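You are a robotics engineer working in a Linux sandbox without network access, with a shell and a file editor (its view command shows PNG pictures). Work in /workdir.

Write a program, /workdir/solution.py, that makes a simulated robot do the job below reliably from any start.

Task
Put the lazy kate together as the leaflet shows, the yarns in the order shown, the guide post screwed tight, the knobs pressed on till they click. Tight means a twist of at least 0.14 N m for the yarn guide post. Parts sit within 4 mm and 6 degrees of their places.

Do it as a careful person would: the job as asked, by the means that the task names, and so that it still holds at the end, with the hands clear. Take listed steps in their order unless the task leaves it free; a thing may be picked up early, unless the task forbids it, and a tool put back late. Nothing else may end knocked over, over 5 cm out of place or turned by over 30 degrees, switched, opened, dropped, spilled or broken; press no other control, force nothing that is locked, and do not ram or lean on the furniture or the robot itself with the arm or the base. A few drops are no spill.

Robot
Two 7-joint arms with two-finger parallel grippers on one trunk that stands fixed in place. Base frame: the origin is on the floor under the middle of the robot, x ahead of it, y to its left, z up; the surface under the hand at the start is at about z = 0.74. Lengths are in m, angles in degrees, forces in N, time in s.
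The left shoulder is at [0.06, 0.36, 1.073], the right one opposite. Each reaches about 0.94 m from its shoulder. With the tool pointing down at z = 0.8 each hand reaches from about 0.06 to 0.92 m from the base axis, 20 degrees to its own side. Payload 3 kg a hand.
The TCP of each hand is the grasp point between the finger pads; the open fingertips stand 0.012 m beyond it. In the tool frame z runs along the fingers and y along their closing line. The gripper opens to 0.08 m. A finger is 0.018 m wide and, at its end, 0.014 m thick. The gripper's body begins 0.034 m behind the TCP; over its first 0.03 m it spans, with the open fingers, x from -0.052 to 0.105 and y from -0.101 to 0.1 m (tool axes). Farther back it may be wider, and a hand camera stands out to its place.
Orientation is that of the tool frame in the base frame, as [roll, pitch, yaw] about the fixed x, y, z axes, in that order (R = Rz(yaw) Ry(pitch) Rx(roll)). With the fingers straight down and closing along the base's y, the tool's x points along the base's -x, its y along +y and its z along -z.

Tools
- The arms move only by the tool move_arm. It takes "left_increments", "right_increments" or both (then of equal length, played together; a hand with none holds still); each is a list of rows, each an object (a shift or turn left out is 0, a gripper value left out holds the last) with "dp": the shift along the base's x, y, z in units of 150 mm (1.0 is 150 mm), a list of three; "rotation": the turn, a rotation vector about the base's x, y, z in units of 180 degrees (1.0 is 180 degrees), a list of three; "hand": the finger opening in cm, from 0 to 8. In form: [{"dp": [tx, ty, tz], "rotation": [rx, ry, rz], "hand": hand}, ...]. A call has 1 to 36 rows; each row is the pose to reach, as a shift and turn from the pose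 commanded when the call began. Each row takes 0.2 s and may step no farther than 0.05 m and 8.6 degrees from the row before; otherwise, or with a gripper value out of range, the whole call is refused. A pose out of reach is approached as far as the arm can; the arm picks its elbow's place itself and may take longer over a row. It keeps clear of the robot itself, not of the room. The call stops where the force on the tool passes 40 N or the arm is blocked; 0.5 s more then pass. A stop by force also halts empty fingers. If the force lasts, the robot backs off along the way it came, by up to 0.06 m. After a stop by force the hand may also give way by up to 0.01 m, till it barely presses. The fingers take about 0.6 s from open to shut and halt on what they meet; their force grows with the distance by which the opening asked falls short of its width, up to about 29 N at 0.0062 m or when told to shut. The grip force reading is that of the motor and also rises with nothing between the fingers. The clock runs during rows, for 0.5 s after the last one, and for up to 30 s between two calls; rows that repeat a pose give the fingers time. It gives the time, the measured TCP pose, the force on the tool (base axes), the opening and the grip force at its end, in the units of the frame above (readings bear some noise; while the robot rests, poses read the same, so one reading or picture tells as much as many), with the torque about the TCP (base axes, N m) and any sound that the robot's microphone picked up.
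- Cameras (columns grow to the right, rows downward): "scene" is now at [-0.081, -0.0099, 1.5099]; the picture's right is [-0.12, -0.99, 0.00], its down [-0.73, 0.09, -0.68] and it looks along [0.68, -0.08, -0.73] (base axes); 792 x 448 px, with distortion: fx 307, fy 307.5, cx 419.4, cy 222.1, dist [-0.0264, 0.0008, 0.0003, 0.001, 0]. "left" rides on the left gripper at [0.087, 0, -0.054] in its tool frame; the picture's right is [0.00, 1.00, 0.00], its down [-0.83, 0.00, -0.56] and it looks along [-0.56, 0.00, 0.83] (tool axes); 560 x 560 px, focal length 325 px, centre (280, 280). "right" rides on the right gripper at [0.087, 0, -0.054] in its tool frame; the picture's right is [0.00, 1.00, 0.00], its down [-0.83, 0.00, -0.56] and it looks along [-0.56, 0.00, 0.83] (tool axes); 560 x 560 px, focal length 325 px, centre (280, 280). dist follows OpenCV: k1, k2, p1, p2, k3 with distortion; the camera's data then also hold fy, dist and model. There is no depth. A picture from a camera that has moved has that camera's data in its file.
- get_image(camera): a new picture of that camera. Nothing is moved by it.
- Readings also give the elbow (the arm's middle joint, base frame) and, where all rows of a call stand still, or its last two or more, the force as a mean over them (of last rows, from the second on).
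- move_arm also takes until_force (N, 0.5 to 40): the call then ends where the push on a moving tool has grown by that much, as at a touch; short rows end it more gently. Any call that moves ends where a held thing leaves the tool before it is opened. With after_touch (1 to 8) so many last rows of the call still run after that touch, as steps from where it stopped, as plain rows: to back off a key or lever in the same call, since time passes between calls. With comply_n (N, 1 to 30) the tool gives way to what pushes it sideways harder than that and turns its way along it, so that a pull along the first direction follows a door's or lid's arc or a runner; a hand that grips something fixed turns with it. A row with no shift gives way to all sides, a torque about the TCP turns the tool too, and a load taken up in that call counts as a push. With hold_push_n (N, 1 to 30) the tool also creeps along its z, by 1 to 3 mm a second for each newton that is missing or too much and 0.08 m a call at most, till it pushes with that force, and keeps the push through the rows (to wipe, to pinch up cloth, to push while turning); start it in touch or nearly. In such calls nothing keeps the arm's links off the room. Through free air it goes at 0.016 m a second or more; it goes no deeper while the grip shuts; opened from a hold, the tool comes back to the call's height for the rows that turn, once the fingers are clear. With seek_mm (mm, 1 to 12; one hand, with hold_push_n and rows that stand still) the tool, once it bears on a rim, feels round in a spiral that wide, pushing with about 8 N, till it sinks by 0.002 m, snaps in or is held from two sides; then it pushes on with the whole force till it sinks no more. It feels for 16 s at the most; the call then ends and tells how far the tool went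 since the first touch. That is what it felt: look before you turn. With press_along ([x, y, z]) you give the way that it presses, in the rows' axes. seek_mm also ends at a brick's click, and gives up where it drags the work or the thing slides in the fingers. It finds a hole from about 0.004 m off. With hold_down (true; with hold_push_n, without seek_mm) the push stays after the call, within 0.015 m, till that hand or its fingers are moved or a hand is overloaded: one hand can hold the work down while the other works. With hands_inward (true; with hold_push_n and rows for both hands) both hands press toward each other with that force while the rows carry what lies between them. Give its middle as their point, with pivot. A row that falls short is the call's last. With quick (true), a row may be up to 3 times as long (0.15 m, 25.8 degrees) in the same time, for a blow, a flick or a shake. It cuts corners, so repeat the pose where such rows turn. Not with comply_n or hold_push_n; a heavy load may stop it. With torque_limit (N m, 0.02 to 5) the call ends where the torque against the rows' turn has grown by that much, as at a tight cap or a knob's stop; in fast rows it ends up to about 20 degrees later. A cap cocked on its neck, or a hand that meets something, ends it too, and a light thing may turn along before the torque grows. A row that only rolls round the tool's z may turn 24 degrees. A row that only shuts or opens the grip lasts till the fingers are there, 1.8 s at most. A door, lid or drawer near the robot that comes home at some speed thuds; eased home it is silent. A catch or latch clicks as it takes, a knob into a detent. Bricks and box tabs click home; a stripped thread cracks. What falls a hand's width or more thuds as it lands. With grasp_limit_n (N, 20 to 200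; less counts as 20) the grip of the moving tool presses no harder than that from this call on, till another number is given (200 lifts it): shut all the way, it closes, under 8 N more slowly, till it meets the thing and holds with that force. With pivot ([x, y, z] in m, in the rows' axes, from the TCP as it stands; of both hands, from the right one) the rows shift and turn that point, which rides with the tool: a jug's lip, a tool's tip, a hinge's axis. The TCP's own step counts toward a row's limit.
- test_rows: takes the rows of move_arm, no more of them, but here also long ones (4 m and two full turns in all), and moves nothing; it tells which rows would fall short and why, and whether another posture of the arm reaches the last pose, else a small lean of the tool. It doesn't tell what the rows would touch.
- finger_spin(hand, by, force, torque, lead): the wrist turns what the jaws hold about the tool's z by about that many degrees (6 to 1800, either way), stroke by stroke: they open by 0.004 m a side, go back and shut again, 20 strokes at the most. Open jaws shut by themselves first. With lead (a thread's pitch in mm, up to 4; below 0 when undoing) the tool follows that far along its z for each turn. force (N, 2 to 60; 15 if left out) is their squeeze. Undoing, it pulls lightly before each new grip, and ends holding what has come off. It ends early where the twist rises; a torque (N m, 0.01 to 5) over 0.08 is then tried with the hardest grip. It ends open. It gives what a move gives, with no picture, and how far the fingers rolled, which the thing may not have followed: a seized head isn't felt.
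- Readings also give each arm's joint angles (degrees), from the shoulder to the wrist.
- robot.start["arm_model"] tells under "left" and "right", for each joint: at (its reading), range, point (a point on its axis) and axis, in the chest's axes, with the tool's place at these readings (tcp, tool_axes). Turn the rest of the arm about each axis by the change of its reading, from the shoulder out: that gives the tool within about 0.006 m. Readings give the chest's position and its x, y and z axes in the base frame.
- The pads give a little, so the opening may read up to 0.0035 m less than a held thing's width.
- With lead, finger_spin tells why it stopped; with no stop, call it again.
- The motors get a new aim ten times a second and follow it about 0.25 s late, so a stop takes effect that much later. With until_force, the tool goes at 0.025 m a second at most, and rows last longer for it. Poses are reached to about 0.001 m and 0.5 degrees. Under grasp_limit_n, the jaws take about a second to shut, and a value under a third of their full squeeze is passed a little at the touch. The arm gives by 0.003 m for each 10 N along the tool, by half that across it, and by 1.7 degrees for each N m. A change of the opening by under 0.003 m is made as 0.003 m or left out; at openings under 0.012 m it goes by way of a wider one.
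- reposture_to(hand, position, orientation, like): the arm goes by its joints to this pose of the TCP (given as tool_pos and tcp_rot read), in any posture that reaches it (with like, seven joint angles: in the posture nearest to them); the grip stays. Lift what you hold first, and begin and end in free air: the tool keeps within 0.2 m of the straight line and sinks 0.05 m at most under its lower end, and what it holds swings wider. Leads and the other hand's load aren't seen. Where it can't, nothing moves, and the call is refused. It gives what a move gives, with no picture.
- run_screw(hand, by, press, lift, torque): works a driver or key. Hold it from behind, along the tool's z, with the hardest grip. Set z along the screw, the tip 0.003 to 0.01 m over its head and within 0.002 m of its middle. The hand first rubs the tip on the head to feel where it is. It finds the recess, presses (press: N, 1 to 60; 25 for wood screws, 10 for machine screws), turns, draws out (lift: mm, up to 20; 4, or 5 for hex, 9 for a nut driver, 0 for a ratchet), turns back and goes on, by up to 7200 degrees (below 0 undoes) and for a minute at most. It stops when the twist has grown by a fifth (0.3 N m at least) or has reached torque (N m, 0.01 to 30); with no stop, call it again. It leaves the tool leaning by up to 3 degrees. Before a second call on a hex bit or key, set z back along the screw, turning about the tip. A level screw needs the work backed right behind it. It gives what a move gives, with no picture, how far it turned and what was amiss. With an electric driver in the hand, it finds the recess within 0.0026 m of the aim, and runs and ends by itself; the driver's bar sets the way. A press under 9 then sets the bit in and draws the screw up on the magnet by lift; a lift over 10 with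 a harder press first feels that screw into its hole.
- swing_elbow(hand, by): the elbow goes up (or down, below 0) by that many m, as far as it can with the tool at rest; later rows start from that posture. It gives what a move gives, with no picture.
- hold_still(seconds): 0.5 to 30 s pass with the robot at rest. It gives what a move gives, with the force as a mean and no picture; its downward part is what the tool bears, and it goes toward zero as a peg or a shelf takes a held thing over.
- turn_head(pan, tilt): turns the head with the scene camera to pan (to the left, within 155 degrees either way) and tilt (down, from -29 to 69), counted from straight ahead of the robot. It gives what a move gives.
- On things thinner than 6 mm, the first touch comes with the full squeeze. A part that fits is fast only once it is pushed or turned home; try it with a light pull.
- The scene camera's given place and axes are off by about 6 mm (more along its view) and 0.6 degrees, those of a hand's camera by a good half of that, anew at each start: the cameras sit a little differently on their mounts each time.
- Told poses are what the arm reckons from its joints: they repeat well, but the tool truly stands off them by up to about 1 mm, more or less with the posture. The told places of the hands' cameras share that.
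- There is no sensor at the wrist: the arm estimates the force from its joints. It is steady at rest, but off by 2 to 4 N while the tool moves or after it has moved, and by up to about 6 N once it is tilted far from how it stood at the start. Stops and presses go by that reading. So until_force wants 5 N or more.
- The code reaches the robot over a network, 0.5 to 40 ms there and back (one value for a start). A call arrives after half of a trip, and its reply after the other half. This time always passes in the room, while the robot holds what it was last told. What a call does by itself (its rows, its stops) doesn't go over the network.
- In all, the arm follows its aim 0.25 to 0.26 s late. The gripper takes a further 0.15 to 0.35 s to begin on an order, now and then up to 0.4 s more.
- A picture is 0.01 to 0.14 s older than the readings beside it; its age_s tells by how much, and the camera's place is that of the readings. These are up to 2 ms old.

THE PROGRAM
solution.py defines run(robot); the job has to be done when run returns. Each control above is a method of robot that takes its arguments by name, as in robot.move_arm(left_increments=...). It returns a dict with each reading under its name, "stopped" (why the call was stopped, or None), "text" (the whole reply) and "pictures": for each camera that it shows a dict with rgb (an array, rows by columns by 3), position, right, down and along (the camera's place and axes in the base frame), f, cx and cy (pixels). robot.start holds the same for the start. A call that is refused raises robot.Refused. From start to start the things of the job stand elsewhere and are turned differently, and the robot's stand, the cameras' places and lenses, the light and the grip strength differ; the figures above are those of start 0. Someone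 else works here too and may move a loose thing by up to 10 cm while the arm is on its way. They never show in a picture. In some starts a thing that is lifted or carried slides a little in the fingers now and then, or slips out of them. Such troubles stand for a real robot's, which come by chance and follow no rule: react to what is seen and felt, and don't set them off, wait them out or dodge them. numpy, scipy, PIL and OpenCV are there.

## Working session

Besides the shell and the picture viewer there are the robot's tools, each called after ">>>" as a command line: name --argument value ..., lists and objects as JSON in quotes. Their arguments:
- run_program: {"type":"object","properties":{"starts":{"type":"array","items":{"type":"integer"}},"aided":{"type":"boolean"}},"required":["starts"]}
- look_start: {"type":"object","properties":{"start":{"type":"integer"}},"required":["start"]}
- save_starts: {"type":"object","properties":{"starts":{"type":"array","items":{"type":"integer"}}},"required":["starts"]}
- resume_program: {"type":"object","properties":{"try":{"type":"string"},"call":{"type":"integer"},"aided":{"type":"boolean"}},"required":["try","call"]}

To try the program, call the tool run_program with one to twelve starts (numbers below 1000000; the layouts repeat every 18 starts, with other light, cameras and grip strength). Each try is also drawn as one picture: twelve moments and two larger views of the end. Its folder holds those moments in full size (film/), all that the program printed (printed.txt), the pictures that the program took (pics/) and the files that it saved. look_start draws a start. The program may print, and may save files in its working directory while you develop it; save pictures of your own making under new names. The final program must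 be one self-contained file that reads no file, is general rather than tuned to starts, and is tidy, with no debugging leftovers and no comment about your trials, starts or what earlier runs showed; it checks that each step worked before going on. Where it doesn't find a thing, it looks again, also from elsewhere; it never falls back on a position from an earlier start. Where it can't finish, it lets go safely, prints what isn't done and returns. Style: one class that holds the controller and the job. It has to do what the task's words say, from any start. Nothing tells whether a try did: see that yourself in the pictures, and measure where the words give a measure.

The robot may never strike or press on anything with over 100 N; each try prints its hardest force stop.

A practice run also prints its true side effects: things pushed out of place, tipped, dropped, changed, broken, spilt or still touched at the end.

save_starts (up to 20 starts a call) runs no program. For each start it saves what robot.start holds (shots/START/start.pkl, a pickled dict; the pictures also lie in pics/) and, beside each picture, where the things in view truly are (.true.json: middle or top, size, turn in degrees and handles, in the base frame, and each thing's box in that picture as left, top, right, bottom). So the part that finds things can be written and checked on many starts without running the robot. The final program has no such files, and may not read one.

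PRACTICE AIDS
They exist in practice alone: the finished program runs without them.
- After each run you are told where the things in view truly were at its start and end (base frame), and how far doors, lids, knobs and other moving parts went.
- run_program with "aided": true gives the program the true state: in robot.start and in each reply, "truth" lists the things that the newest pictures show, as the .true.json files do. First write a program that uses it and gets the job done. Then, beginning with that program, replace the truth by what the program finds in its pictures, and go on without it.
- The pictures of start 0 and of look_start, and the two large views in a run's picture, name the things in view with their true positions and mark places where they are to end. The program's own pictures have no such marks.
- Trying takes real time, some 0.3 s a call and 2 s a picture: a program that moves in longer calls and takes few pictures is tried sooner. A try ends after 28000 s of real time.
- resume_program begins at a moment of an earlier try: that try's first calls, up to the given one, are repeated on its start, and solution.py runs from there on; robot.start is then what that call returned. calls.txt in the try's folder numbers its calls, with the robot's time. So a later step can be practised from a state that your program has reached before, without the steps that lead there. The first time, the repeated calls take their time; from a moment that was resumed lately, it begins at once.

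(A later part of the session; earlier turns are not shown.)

```bash
cd /workdir && cat src/e_plan.py
```

```text
# ---------------------------------------------------------------------------- reach and room
DOWN = np.diag([-1.0, 1.0, -1.0])
LENS = np.array([0.087, 0.0, -0.054])
SIGHT = unit(np.array([-0.56, 0.0, 0.83]))
FULL_STRETCH = 0.705
WIDE_OPEN = 80 * MM
FINGERTIP = 12 * MM


def attitude(yaw, tilt, roll=0.0):
    """The tool's axes; with all angles 0 it points down, and a tilt above 0 raises its camera."""
    return turn("z", yaw) @ turn("y", tilt) @ turn("x", roll) @ DOWN


def easy_yaw(hand, point):
    """The tool's yaw at a point for which the last joint is in the middle of its range."""
    return heading(point - hand.shoulder) - 45.0 * hand.side


def angles_of(hand, tool):
    """Yaw, tilt and roll of the tool, with the yaw counted the way the wrist can turn."""
    axes, easy = tool.R @ DOWN, easy_yaw(hand, tool.p)
    return np.array([easy + (heading(axes[:, 0]) - easy + 180.0) % 360.0 - 180.0,
                     -np.degrees(np.arcsin(axes[2, 0])), heading(axes[2, :0:-1])])


def to_wrist(hand, tool):
    """The line from the shoulder to the wrist."""
    z = tool.R[:, 2]
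    flange = tool.p - 0.207 * z - hand.shoulder
    return flange - 0.088 * unit(flange - (flange @ z) * z)


def stretch(hand, tool):
    return np.linalg.norm(to_wrist(hand, tool))


def elbow_lean(hand):
    """How far the elbow has swung away from its highest place."""
    line = to_wrist(hand, hand.tool)
    return angle_between(np.cross(line, hand.elbow - hand.shoulder), np.cross(line, UP))


def strain(hand, tool):
    """How awkward a pose is for the arm; infinite beyond its range."""
    twist = abs(angles_of(hand, tool)[0] - easy_yaw(hand, tool.p))
    reach = stretch(hand, tool)
    if twist > 157.0 or reach > FULL_STRETCH:
        return np.inf
    backward = tool.R[:, 2] @ unit((hand.shoulder - tool.p) * [1, 1, 0])
    return (twist / 140.0) ** 4 + max(reach - 0.66, 0.0) / 0.035 + 5.0 * max(backward - 0.4, 0.0)


def effort(hand, tool):
    """How far a pose is from where the hand is now."""
    swing = np.abs(angles_of(hand, tool) - angles_of(hand, hand.tool)).sum()
    return np.linalg.norm(tool.p - hand.tool.p) + swing / 300.0


def within_reach(hand, tool):
    """A pose, drawn toward the shoulder if it is too far for the arm."""
    excess = max(stretch(hand, tool) - FULL_STRETCH, 0.0)
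    return shifted(tool, 1.05 * excess * unit((hand.shoulder - tool.p) * [1, 1, 0]))


def sweep(hand, start, goal, step=10 * MM):
    """Closely spaced tool poses that lead from start to goal."""
    a, b = angles_of(hand, start), angles_of(hand, goal)
    count = int(max(np.linalg.norm(goal.p - start.p) / step, np.abs(b - a).sum() / 3.9)) + 1
    return [within_reach(hand, pose(start.p + (goal.p - start.p) * t, attitude(*(a + (b - a) * t))))
            for t in np.arange(1, count + 1) / count]


def path_through(hand, waypoints, step):
    """The poses for the rows of a move, with a pause at each waypoint so that no corner is cut."""
    path = [hand.tool]
    for goal in waypoints:
        poses = sweep(hand, path[-1], goal, min(step, 10 * MM))
        for this, following in zip(poses, poses[1:]):
            if (np.linalg.norm(following.p - path[-1].p) > step
                    or np.linalg.norm(turn_between(path[-1], following)) > 8.0):
                path.append(this)
        path += [poses[-1]] * 2
    return path[1:]


def rows_for(hand, path):
    return [{"dp": ((tool.p - hand.tool.p) / 0.15).tolist(),
             "rotation": (turn_between(hand.tool, tool) / 180.0).tolist()} for tool in path]


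def stacked(groups):
    return np.vstack([np.zeros((0, 3))] + [points.reshape(-1, 3) for points in groups])


def make_scene(base, board, leaflet, parts):
    """What a hand must keep clear of: level tops with their rims, and points on all else."""
    slabs, holes, points = [], [], [surface(part) for part in parts]
    if base:
        slabs.append((base, BASE_HALF))
        holes.append(to_world(base, np.vstack([BUSHES, STUD])))
    if board:
        slabs += [(board, BOARD_HALF), (compose(board, pose(RACK_SLOTS[1])), RACK_HALF)]
        holes.append(to_world(board, RACK_SLOTS))
    if leaflet:
        points.append(to_world(leaflet, level_grid((0, 0), LEAFLET_HALF + 5 * MM, 0, 10 * MM)))
    rims = [to_world(frame, rectangle(half, 4 * MM)[0]) for frame, half in slabs]
    return Record(base=base, board=board, leaflet=leaflet, parts=parts, slabs=slabs,
                  rims=stacked(rims), holes=stacked(holes), points=stacked(points))


def without(scene, part, *others):
    """The scene without one part, and with some others."""
    parts = [p for p in scene.parts if p is not part] + list(others)
    return make_scene(scene.base, scene.board, scene.leaflet, parts)


def room(scene, tool, gap, held=None):
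    """The space left between the hand, with what it holds, and the things; -1 if it is too low."""
    boxes = hand_boxes(gap)
    margins = np.array([1, 1, 1, 1, 2.5, 3, 3, 3, 3, 5, 10]) * MM

    def space(points):
        local = to_local(tool, points)
        local = local[(np.abs(local[:, :2]) < 0.15).all(axis=1), None]
        outside = np.maximum(boxes[:, 0] - local, local - boxes[:, 1]).max(axis=2) - margins
        return outside.min(initial=40 * MM)

    corners = to_world(tool, box_corners(boxes))
    heights = corners[..., 2] - floor_under(scene.slabs, corners) - margins[:, None]
    if heights.min() < 0 or space(scene.rims) < 0:
        return -1.0
    if held is None:
        return space(scene.points)
    part, shape = compose(tool, held), held.shape
    if part.p[2] - drop_of(shape, part.R[:, 2]) < floor_under(scene.slabs, part.p) + 5 * MM:
        return -1.0
    local = to_local(part, np.vstack([scene.points, scene.rims]))
    outside = np.maximum(np.hypot(local[:, 0], local[:, 1]) - shape.radius,
                         np.abs(local[:, 2]) - shape.length / 2)
    return min(space(scene.points), outside.min())


def crowding(space):
    """The cost of having so little space; infinite if there is none."""
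    return np.inf if space < 0 else 2.0 * np.exp(-space / (4 * MM))


def route(scene, hand, goal, gap):
    """Waypoints of the lowest clear way to a pose, or None."""
    ends = [room(scene, tool, gap, hand.held) for tool in (hand.tool, goal)]
    near_end, midway = min(0.7 * min(ends), 8 * MM), 12 * MM
    lowest = max(hand.tool.p[2], goal.p[2])
    for height in [None] + list(np.arange(lowest, 1.16, 0.02)):
        over = [within_reach(hand, pose([*tool.p[:2], height], tool.R))
                for tool in (hand.tool, goal) if height]
        waypoints = over + [goal]
        poses = (p for a, b in zip([hand.tool] + over, waypoints) for p in sweep(hand, a, b))
        if all(room(scene, p, gap, hand.held) >= (
                near_end if min(np.linalg.norm((p.p - e.p)[:2]) for e in (hand.tool, goal)) < 0.03
                else max(near_end, midway * (min(ends) > 0))) for p in poses):
            return [w for w, before in zip(waypoints, [hand.tool] + over)
                    if w is goal or abs(w.p - before.p).max() > MM or not np.allclose(w.R, before.R)]
    return None


def by_cost(plans):
    return sorted((plan for plan in plans if np.isfinite(plan.cost)), key=lambda plan: plan.cost)


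def best_first(plans, further_cost, batch=25):
    """Yield the usable ones of some ranked plans, roughly from the cheapest on.

    further_cost completes a plan. That is slow, so it is done batch by batch.
    """
    def usable():
        for plan in plans:
            plan.cost += further_cost(plan)
            if np.isfinite(plan.cost):
                yield plan

    source = usable()
    while chosen := by_cost(islice(source, batch)):
        yield from chosen


# ---------------------------------------------------------------------------- plans
# A plan is a record with a cost and the tool poses to go through.
def aimed(target, yaw, tilt, distance):
    """The tool pose whose camera looks at a point from so far away."""
    axes = attitude(yaw, tilt)
    return pose(target - axes @ (distance * SIGHT + LENS), axes)


def overview_plans(hand, target, yaw, tilt, distance):
    """A look from higher up than anything on the board, and looks from near there."""
    for more_yaw, farther in product((0, 15, -15), (0.0, 0.06)):
        tool = aimed(target, yaw + more_yaw, tilt, distance + farther)
        sight = tool.R @ SIGHT
        tool = shifted(tool, sight * max(TABLE_Z + 0.17 - tool.p[2], 0.0) / sight[2])
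        yield Record(poses=[within_reach(hand, tool)])


def look_plans(scene, hand, target, radius, earlier):
    """Poses that give a clear, close look at a thing from another side than the earlier views."""
    def further_cost(plan):
        tool = plan.poses[0]
        line = to_world(tool, LENS) - target
        offsets = scene.points - target
        along = offsets @ unit(line)
        aside = np.linalg.norm(offsets - np.outer(along, unit(line)), axis=1)
        blocking = (along > 0) & (along < np.linalg.norm(line)) & (aside < radius)
        blocking &= np.hypot(offsets[:, 0], offsets[:, 1]) > radius + 5 * MM
        space = min(room(scene, shifted(tool, -drop * UP), WIDE_OPEN) for drop in (0.0, 12 * MM))
        return crowding(space - 8 * MM) + min(blocking.sum() / 6, 3.0)

    plans = []
    for yaw, tilt, far in product(range(-135, 136, 15), (-20, -8, 4, 16, 30), (1, 1.3, 1.7, 2.2)):
        tool = aimed(target, easy_yaw(hand, target) + yaw, tilt, far * (0.13 + 1.5 * radius))
        apart = min([angle_between(tool.R @ SIGHT, view.camera.R[:, 2]) for view in earlier] + [45])
        cost = 1.5 * (far - 1) + (45 - apart) / 10 + abs(tilt - 4) / 40
        plans.append(Record(cost=cost + strain(hand, tool) + effort(hand, tool), poses=[tool]))
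    return best_first(by_cost(plans), further_cost)


def slant_of(held):
    """The tool's tilt at which a held part is upright."""
    return np.degrees(np.arctan2(held.R[0, 2], -held.R[2, 2]))


def holding(held, place, yaw, lean=0.0):
    """The tool pose that has a held part standing on a point, leaning so far from upright."""
    axis = turn("y", -np.sign(slant_of(held)) * lean) @ UP
    axes = turn("z", yaw) @ turn_onto(DOWN @ held.R[:, 2], axis) @ DOWN
    return pose(place + UP * drop_of(held.shape, axis) - axes @ held.p, axes)


def opening_for(shape):
    return shape.width + 14 * MM


def clear_above(tool, top):
    """A pose raised so that the fingertips are well above some height."""
    return shifted(tool, UP * max(top + FINGERTIP + 15 * MM - tool.p[2], 20 * MM))


def insert_plans(scene, hand, held, seat):
    """Ways to see a seat from both sides of the held part, and then to lower the part into it."""
    shape, mouth = held.shape, to_world(scene.base, seat.mouth)

    def further_cost(plan):
        over = holding(held, mouth, plan.yaw)
        for plan.depth in np.arange(seat.travel, seat.entry, -2 * MM):
            home = shifted(over, -plan.depth * UP)
            space = room(scene, home, opening_for(shape))
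            if shape is not PAD or space > 0:
                break
        aside = over.R[:, 1] * (shape.radius + 20 * MM)
        for rise in np.arange(20 * MM, 0.14 if space > 0 else 0.0, 15 * MM):
            looks = [within_reach(hand, shifted(over, rise * UP + s * aside)) for s in (1, -1)]
            if min(room(scene, p, shape.width, held) for p in sweep(hand, *looks)) > 8 * MM:
                plan.poses = looks + [over, home]
                return strain(hand, home) + 10.0 * rise + (0.0 if shape is PAD else crowding(space))
        return np.inf

    plans = []
    in_line = heading(scene.base.R[:, 1]) - heading(holding(held, mouth, 0.0).R @ held.R[:, 0])
    for turned in range(0, 360, 15) if abs(slant_of(held)) <= shape.slant else ():
        tool = holding(held, mouth, in_line + turned)
        eyelet_askew = abs(np.sin(np.radians(turned))) if shape is POST else 0.0
        plans.append(Record(cost=strain(hand, tool) + effort(hand, tool) + 8.0 * eyelet_askew,
                            yaw=in_line + turned))
    return best_first(by_cost(plans), further_cost, 8)


def free_spots(scene, shape):
    """Level places where a part could be stood for a moment."""
    spots = []
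    for frame, half in scene.slabs:
        reach = np.maximum(half - 20 * MM, 0.0)
        lines = [np.linspace(-r, r, 1 + int(np.ceil(r / (17 * MM)))) for r in reach]
        grid = to_world(frame, [(x, y, 0.0) for x, y in product(*lines)])
        things = np.vstack([scene.points, scene.rims[scene.rims[:, 2] > frame.p[2] + 10 * MM]])
        for spot in grid[floor_under(scene.slabs, grid) < frame.p[2] + MM]:
            if (np.linalg.norm((things - spot)[:, :2], axis=1).min() > shape.radius + 22 * MM
                    and np.linalg.norm(scene.holes - spot, axis=1).min() > shape.radius + 12 * MM):
                spots.append(spot)
    return spots


def rest_plans(scene, hand, held, spots, goal):
    """Ways to set a part down, on its foot or else on its side, on the way to a goal."""
    shape = held.shape
    leans = {POST.name: (0, 90), SPINDLE.name: (90,), PAD.name: (0,), BOBBIN.name: (0, 90),
             KNOB.name: (0, 8, 16, 85, 92)}[shape.name]

    def further_cost(plan):
        tool = shifted(plan.tool, plan.spot)
        plan.poses = [shifted(tool, 25 * MM * UP), tool]
        cost = strain(hand, tool)
        return cost + crowding(room(scene, tool, opening_for(shape))) if cost < np.inf else cost

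    plans = []
    for lean, yaw in product(leans, range(0, 360, 15)):
        tool = holding(held, 2.5 * MM * UP, yaw, lean)
        lowest = to_world(tool, box_corners(hand_boxes(0.0)))[..., 2].min()
        axis = UP if lean < 45 else unit(tool.R @ held.R[:, 2] * [1, 1, 0])
        rest = pose(UP * drop_of(shape, axis), turn_onto(UP, axis))
        for spot in spots:
            if spot[2] + lowest > TABLE_Z and tool.R[2, 2] < -0.2:
                way = np.linalg.norm(spot - hand.tool.p) + 2.0 * np.linalg.norm(spot - goal)
                plans.append(Record(cost=lean / 16 + 3.0 * way, spot=spot, yaw=yaw, lean=lean,
                                    tool=tool, after=placed(shape, shifted(rest, spot), held.yarn)))
    return best_first(by_cost(plans), further_cost, 100)


def grasp_plans(scene, hand, part, slants):
    """Ways to take a part with the fingers at these angles to its axis."""
    shape, gap = part.shape, opening_for(part.shape)
    top = surface(part)[:, 2].max()

    def further_cost(plan):
        for shallower in np.arange(0.0, 6.1 * MM, 1.0 * MM):
            tool = shifted(plan.tool, -shallower * plan.tool.R[:, 2])
            space = room(scene, tool, gap)
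            if space > 0:
                plan.poses = [clear_above(tool, top), tool]
                plan.held = placed(shape, relative(tool, plan.frame), part.yarn)
                if min(room(scene, p, gap) for p in sweep(hand, tool, plan.poses[0])) > 0:
                    return shallower / (4 * MM) + crowding(space)
            elif -1 < space < -6 * MM:
                break
        return np.inf

    plans = []
    ends = (1, -1) if shape.reversible and part.R[2, 2] < 0.5 else (1,)
    for end, slant, spin in product(ends, slants, range(0, 360, 15)):
        axis = end * part.R[:, 2]
        frame = pose(part.p, turn_onto(UP, axis))
        axes = frame.R @ attitude(heading(axis) + spin, slant)
        tilt = angle_between(axes[:, 2], -UP)
        if tilt < 50 and abs(axes[2, 1]) < 0.3:
            along = shape.grip[1] + (shape.grip[0] - shape.grip[1]) * np.cos(np.radians(slant))
            tool = pose(part.p + axis * (along - shape.length / 2), axes)
            cost = abs(slant) / 15 + (tilt / 35) ** 2 + 4.0 * abs(axes[2, 1])
            plans.append(Record(cost=cost + strain(hand, tool) + effort(hand, tool), tool=tool,
                                frame=frame, slant=slant))
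    return best_first(by_cost(plans), further_cost)


def followed_by(grasps, next_plans):
    """Those grasps after which there is a way to go on."""
    onward = {}

    def further_cost(plan):
        if plan.slant not in onward:
            onward[plan.slant] = min([p.cost for p in islice(next_plans(plan.held), 1)] + [np.inf])
        return onward[plan.slant]

    return best_first(grasps, further_cost)


def direct_plans(scene, hand, part, seat):
    """Grasps from which this hand can put a part straight into its seat."""
    slants = [s for s in (0, 10, -10, 18, -18, 24, -24, 30, -30, 46, -46, 62, 66, 75)
              if abs(s) <= part.shape.slant]
    others = without(scene, part)
    return followed_by(grasp_plans(scene, hand, part, slants),
                       lambda held: insert_plans(others, hand, held, seat))


def staging_plans(scene, hands, hand, held, seat):
    """Ways to set a part down so that it is better placed for being taken again."""
    def onward(plan, taker):
        later = without(scene, None, plan.after)
        if plan.lean < 45:
            return direct_plans(later, taker, plan.after, seat)
        return grasp_plans(later, taker, plan.after, (62, 65))

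    verdicts = {}
    goal = to_world(scene.base, seat.middle)
    for plan in rest_plans(scene, hand, held, free_spots(scene, held.shape), goal):
        key = (*plan.spot, plan.yaw if plan.lean > 45 else None)
        if key not in verdicts:
            verdicts[key] = any(any(onward(plan, taker)) for taker in hands)
        if verdicts[key]:
            yield plan


def aside_plans(scene, hand, held, blocked):
    """Ways to set a part down on the board, well away from a point where it was in the way."""
    spots = [spot for spot in free_spots(scene, held.shape)
             if spot[2] < scene.board.p[2] + MM and np.linalg.norm(spot - blocked) > 0.17]
    return rest_plans(scene, hand, held, spots, hand.tool.p)


def indirect_plans(scene, hand, part, set_down_plans):
    """Grasps from which this hand can set a part down again."""
    slants = [0, 10, -10, 20, -20, 30, -30, -44, 62, 65, 72, 90, -90, 152, 156, -134]
    others = without(scene, part)
    return followed_by(grasp_plans(scene, hand, part, slants),
                       lambda held: set_down_plans(others, hand, held))
```

```bash
cd /workdir && sed -n 1,330p src/f_job.py
```

```text
# ---------------------------------------------------------------------------- the job
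TRAVEL_STEP, CARRY_STEP, GENTLE_STEP, FEELING_STEP = 40 * MM, 25 * MM, 6 * MM, 2.5 * MM
CALIBRATION_LOOKS = [(0, -20, 0.22), (-70, 0, 0.2), (-70, 25, 0.24), (0, 20, 0.2), (70, 25, 0.24),
                     (70, 0, 0.2)]
# Looks over the table, as (x, y) from the board's middle, yaw and tilt, for the left hand's half.
FIRST_LOOKS = [(0.06, 0.08, 0, 20), (0.06, 0.30, 0, 20)]
FURTHER_LOOKS = [(0.08, 0.30, -80, 15), (0.08, 0.12, 80, 15), (-0.18, 0.30, 0, 25),
                 (-0.18, 0.05, 0, 25), (0.22, 0.34, 0, 5)]


class KateAssembler:
    """Takes the robot through the leaflet's steps, and keeps track of where everything is.

    A step that goes wrong raises RuntimeError. It is then tried again from what is found.
    """

    def __init__(self, robot):
        self.robot = robot
        self.troubles = (RuntimeError, robot.Refused)
        self.hands = [Record(name=name, side=side, shoulder=np.array([0.06, 0.36 * side, 1.073]),
                             mount=np.zeros(6), white=None, held=None, parked=False)
                      for name, side in (("right", -1), ("left", 1))]
        self.base = self.board = self.leaflet = self.yarns = None
        self.loose = []         # the parts that lie about
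        self.filled = []        # the seats that have a part in them
        self.done = []          # the seats whose part is fast and was seen to sit right
        self.lost_near = []     # where parts have gone missing
        self.blocked = None     # the point that the part in the hand is being moved away from
        self.fastened = False   # whether the last part was felt to be tight or heard to click
        self.take_readings(robot.start)

    # ------------------------------------------------------------------------ the robot
    def take_readings(self, reply):
        for hand in self.hands:
            if f"{hand.name}_tool_pos" in reply:
                angles = reply[f"{hand.name}_tcp_rot"]
                hand.tool = pose(reply[f"{hand.name}_tool_pos"],
                                 Rotation.from_euler("xyz", angles, degrees=True).as_matrix())
                hand.gap = reply[f"{hand.name}_finger_gap"]
                hand.force = np.array(reply[f"{hand.name}_ft_force"])
                hand.elbow = np.array(reply[f"{hand.name}_elbow"])

    def call(self, control, **arguments):
        reply = getattr(self.robot, control)(**arguments)
        self.take_readings(reply)
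        if hand := self.holder():
            if hand.gap < hand.held.shape.width - 6 * MM:
                self.lose_part(hand)
        if "snap" in reply["text"] or "click" in reply["text"]:
            self.fastened = True
        return reply

    def play(self, hand, rows, **options):
        return self.call("move_arm", **{f"{hand.name}_increments": rows}, **options)

    def move(self, hand, waypoints, step, gap=None, **options):
        """Move through some poses; tell why the move was stopped, if it was."""
        hand.parked = False
        path = path_through(hand, waypoints, step)
        for first in range(0, len(path), 20):
            rows = rows_for(hand, path[first:first + 20])
            if gap is not None and abs(gap - hand.gap) > 3 * MM:
                rows[0]["hand"] = 100.0 * gap
            if stopped := self.play(hand, rows, **options)["stopped"]:
                return stopped
        return None

    def go(self, hand, waypoints, step, gap=None):
        """Move through free air."""
        stopped = self.move(hand, waypoints, step, gap)
        if stopped or np.linalg.norm(hand.tool.p - waypoints[-1].p) > 10 * MM:
            raise RuntimeError(f"the {hand.name} arm didn't get there: {stopped}")

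    def lower(self, hand, waypoints, step, force):
        """Go down through some poses, and stop at what is touched twice at the same height."""
        touched_at = np.inf
        while self.move(hand, waypoints, step, until_force=force):
            height = hand.tool.p[2]
            if height < waypoints[-1].p[2] + 4 * MM or height > touched_at - MM:
                return
            touched_at = height
            waypoints = [w for w in waypoints if w.p[2] < height]
            self.move(hand, [shifted(hand.tool, 3 * MM * UP)], GENTLE_STEP)

    def grip(self, hand, gap):
        self.play(hand, [{"hand": 100.0 * gap}])

    def reachable(self, hand, waypoints):
        path = path_through(hand, waypoints, 1.0)
        some = [path[i] for i in np.unique(np.linspace(0, len(path) - 1, 36).round().astype(int))]
        reply = self.robot.test_rows(**{f"{hand.name}_increments": rows_for(hand, some)})
        return not any("would fall short" in key for key in reply)

    def set_out(self, hand, plans, gap=None):
        """Go to the first pose of the best plan that the arm can carry out, and give that plan."""
        for other in self.hands:
            if other is not hand:
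                self.park(other)
        return self.travel(hand, plans, gap)

    def travel(self, hand, plans, gap):
        if elbow_lean(hand) > 35 and hand.tool.R[2, 2] < -0.8:
            self.call("swing_elbow", hand=hand.name, by=0.3)
        scene = self.scene()
        for plan in islice(plans, 25):
            waypoints = route(scene, hand, plan.poses[0], max(gap or 0.0, hand.gap))
            if waypoints and self.reachable(hand, waypoints + plan.poses[1:]):
                self.go(hand, waypoints, CARRY_STEP if hand.held else TRAVEL_STEP, gap)
                return plan
        raise RuntimeError(f"the {hand.name} hand finds no clear way")

    def park(self, hand):
        if not hand.parked:
            places = [pose([0.40, 0.46 * hand.side, z], attitude(yaw, 0))
                      for z, yaw in product((1.05, 1.0), (0, -40 * hand.side))]
            self.travel(hand, (Record(poses=[place]) for place in places), None)
            hand.parked = True

    def look(self, hand):
        """A picture from a hand's camera, with the hand's own parts marked as hidden."""
        view = make_view(self.call("get_image", camera=hand.name)["pictures"][hand.name], hand.mount)
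        view.tool = hand.tool
        if hand.white is not None:
            view.white = hand.white
        for corners in box_corners(hand_boxes(hand.gap)[:5]):
            mask_out(view, to_world(hand.tool, corners))
        return view

    def overview(self, hand, target, yaw, tilt, distance=0.40):
        self.set_out(hand, overview_plans(hand, target, yaw, tilt, distance),
                     None if hand.held else WIDE_OPEN)
        return self.look(hand)

    def close_look(self, hand, target, radius, earlier):
        self.set_out(hand, look_plans(self.scene(), hand, target, radius, earlier), WIDE_OPEN)
        return self.look(hand)

    # ------------------------------------------------------------------------ what is where
    def holder(self):
        return next((hand for hand in self.hands if hand.held), None)

    def nearer_hand(self, point):
        """The hand at work, unless the point is far off for it and the other hand is nearer."""
        return min(self.hands, key=lambda hand: 0.1 * hand.parked
                   + max(np.linalg.norm((point - hand.shoulder)[:2]), 0.62))

    def seated(self, base):
        return [placed(seat.shape, compose(base, pose(seat.middle))) for seat in self.filled]

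    def scene(self):
        return make_scene(self.base, self.board, self.leaflet, self.loose + self.seated(self.base))

    def missing(self, shape):
        known = self.loose + self.filled + [hand.held for hand in self.hands if hand.held]
        return sum(thing.shape is shape for thing in known) < shape.count

    def forget(self, part):
        self.loose = [other for other in self.loose if other is not part]

    def lose_part(self, hand):
        """Let go of whatever the fingers have shut on instead of their part."""
        name = hand.held.shape.name
        self.lost_near.append(hand.tool.p)
        self.let_go(hand, hand.tool.p[2])
        raise RuntimeError(f"the {name} has slipped out of the fingers")

    def fit_base(self, hand, views, guess, give):
        """Fit the base to what the parts leave to be seen of it."""
        parts = self.loose + self.seated(guess)
        held = [[placed(hand.held.shape, compose(view.tool, hand.held))] if hand.held else []
                for view in views]
        return fit_flat([hiding(view, parts + more) for view, more in zip(views, held)],
                        base_edges, guess, give)

    def find_base(self, hand):
        """Look for the base from above, first where it was last seen."""
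        guess = self.base or pose([0.62, -0.05, TABLE_Z + BOARD_HEIGHT + BASE_HEIGHT])
        for aside, yaw in ((0.0, 0), (0.15, 0), (-0.15, 0), (0.0, -50 * hand.side)):
            middle = shifted(guess, np.array([0.0, aside, 0.0]))
            view = self.overview(hand, middle.p, yaw, 15)
            base = find_flat(view, base_edges, middle, (0.18, 0.22), range(-36, 37, 3))
            base = self.fit_base(hand, [view], base, 3 * MM)
            if base.score > 0.45:
                self.base = base
                return
        raise RuntimeError("the base isn't found")

    def calibrate(self, hand):
        """Find how a hand's camera truly sits, from looks at the bushes from several sides."""
        middle = to_world(self.base, BUSHES[1])
        views, pixels = [], []
        for yaw, tilt, distance in CALIBRATION_LOOKS:
            view = self.overview(hand, middle, heading(middle - hand.shoulder) + yaw, tilt, distance)
            base = find_flat(view, base_edges, self.base, (25 * MM, 25 * MM), range(-3, 4))
            bushes = [fit_bush([view], bush) for bush in to_world(base, BUSHES)]
            if min(bush.score for bush in bushes) > 0.35:
                views.append(view)
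                pixels.append(project(view, [bush.p for bush in bushes]))
        if len(views) >= len(CALIBRATION_LOOKS) - 1:
            mount, base, error = calibrate(views, pixels, self.base)
            if error < 0.8:
                hand.mount, self.base = mount, base
                return
        self.find_base(hand)
        raise RuntimeError(f"the {hand.name} camera's pictures of the base don't agree")

    def find_board(self, hand):
        guess = pose(self.base.p - BASE_HEIGHT * UP)
        for yaw in (0, 40, -40):
            view = self.overview(hand, guess.p + [0.08, 0.0, 0.0], yaw, 20, 0.45)
            board = find_flat(view, board_edges, guess, (0.14, 0.14), range(-6, 7))
            if board.score > 0.45:
                self.board = pose([*board.p[:2], guess.p[2]], board.R)
                return view
        raise RuntimeError("the board isn't found")

    def balance_white(self, hand, view):
        """Take the colour of the grey board as this camera's white."""
        points = to_world(self.board, level_grid((0, 0), BOARD_HALF, 0.0, 5 * MM)).reshape(-1, 3)
        bare = floor_under(self.scene().slabs, points) < self.board.p[2] + MM
        hand.white = np.median(tone_at(view, points[bare & in_sight(view, points)]), axis=0)
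        view.white = hand.white

    def read_leaflet(self, hand):
        middle = to_world(self.board, [0.27, 0.0, 0.0]) * [1, 1, 0]
        middle[2] = TABLE_Z + LEAFLET_HALF[0] * np.sin(np.radians(LEAFLET_SLOPE)) + 4 * MM
        guess = pose(middle, self.board.R @ turn("y", -LEAFLET_SLOPE))
        for aside in (0.0, -0.12, 0.12):
            view = self.overview(hand, middle + [0.0, aside, 0.0], 0, -20)
            leaflet = find_flat(view, leaflet_edges, guess, (0.1, 0.2), range(-12, 13, 2))
            if leaflet.score > 0.42 and (yarns := read_yarns(view, leaflet)) is not None:
                self.leaflet, self.yarns = leaflet, yarns
                return
        raise RuntimeError("the leaflet can't be read")

    def add_parts(self, hand, target, yaw, tilt, distance=0.40):
        """Look at a stretch of the table for the kinds of part that are missing."""
        view = self.overview(hand, target, yaw, tilt, distance)
        if hand.white is None:
            self.balance_white(hand, view)
        view = hiding(view, self.scene().parts)
        middle = view.camera.p + view.camera.R[:, 2] * distance * 0.9
        middle[2] = TABLE_Z
        for shape in (BOBBIN, KNOB, PAD, SPINDLE, POST):
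            if self.missing(shape):
                self.loose += spot_parts(view, self.scene(), shape, middle, (0.7 * distance,) * 2)

    def sweep_table(self, hand, looks):
        for x, y, yaw, tilt in looks:
            if any(self.missing(seat.shape) for seat in SEATS):
                self.add_parts(hand, to_world(self.board, [x, y * hand.side, 0.0]),
                               yaw * hand.side, tilt)

    def search(self):
        """Look for missing parts where they were last, and then all over the table."""
        while self.lost_near:
            target = np.r_[self.lost_near.pop()[:2], self.board.p[2]]
            hand = self.nearer_hand(target)
            for yaw in (0, 70, -70):
                if any(self.missing(seat.shape) for seat in SEATS):
                    self.add_parts(hand, target, heading(target - hand.shoulder) + yaw, 18, 0.32)
        for looks in (FIRST_LOOKS, FURTHER_LOOKS):
            for hand in sorted(self.hands, key=lambda hand: hand.parked):
                self.sweep_table(hand, looks)

    def inspect(self, hand, part):
        """Measure a loose part from close by; give it anew."""
        views, shape = [self.close_look(hand, part.p, part.shape.radius, [])], part.shape
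        while len(views) < 4:
            views.append(self.close_look(hand, part.p, shape.radius, views))
            best, lead = refit_part(part, views, self.scene())
            if lead > 0.08 or best.score < 0.25:
                break
        self.forget(part)
        if best.score < 0.3 or best.colour < 0.35:
            self.lost_near.append(part.p)
            raise RuntimeError(f"the {shape.name} isn't where it was seen")
        if shape is not SPINDLE and best.R[2, 2] > np.cos(np.radians(6 if shape is KNOB else 4)):
            best.R = np.eye(3)
        if shape is BOBBIN:
            best.yarn = yarn_of(best, views, self.yarns)
        self.loose.append(best)
        return best

    def follow_base(self, hand, views):
        """Refit the base to some pictures; look for it anew if it has been moved."""
        base = self.fit_base(hand, views, self.base, 1.5 * MM)
        if base.score < 0.38 or np.linalg.norm(base.p - self.base.p) > 4 * MM:
            self.find_base(hand)
            raise RuntimeError("the base wasn't where it had been")
        self.base = base

    # ------------------------------------------------------------------------ taking parts
    def plans_for(self, hand, part, seat):
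        """Grasps for a part: straight for its seat if that can be, else by way of a set-down."""
        scene = self.scene()
        if self.blocked is not None:
            yield from indirect_plans(scene, hand, part, self.set_down_plans(seat))
        elif any(any(direct_plans(scene, other, part, seat)) for other in self.hands):
            yield from direct_plans(scene, hand, part, seat)
        else:
            yield from indirect_plans(scene, hand, part, self.set_down_plans(seat))

    def set_down_plans(self, seat):
        if self.blocked is not None:
            return lambda scene, hand, held: aside_plans(scene, hand, held, self.blocked)
        return lambda scene, hand, held: staging_plans(scene, self.hands, hand, held, seat)

    def best_hand(self, part, seat):
        offers = [(plan.cost, hand) for hand in self.hands
                  for plan in islice(self.plans_for(hand, part, seat), 1)]
        return min(offers, key=lambda offer: offer[0])[1] if offers else None

    def choose(self, seat):
        """The part for a seat: of those that fit, the one that stands straightest and nearest."""
        self.search()
        goal = to_world(self.base, seat.middle)
        parts = [part for part in self.loose if part.shape is seat.shape
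                 and (seat.shape is not BOBBIN or part.yarn in (seat.index, None))]
        if not parts:
            raise RuntimeError(f"no {seat.name} is found")
        return min(parts, key=lambda part: np.linalg.norm(part.p - goal) - 0.3 * part.R[2, 2]
                   - (part.yarn == seat.index))

    def fetch(self, seat):
        """Pick up the part for a seat, or else a part that is in its way."""
        self.blocked = None
        part = self.choose(seat)
```

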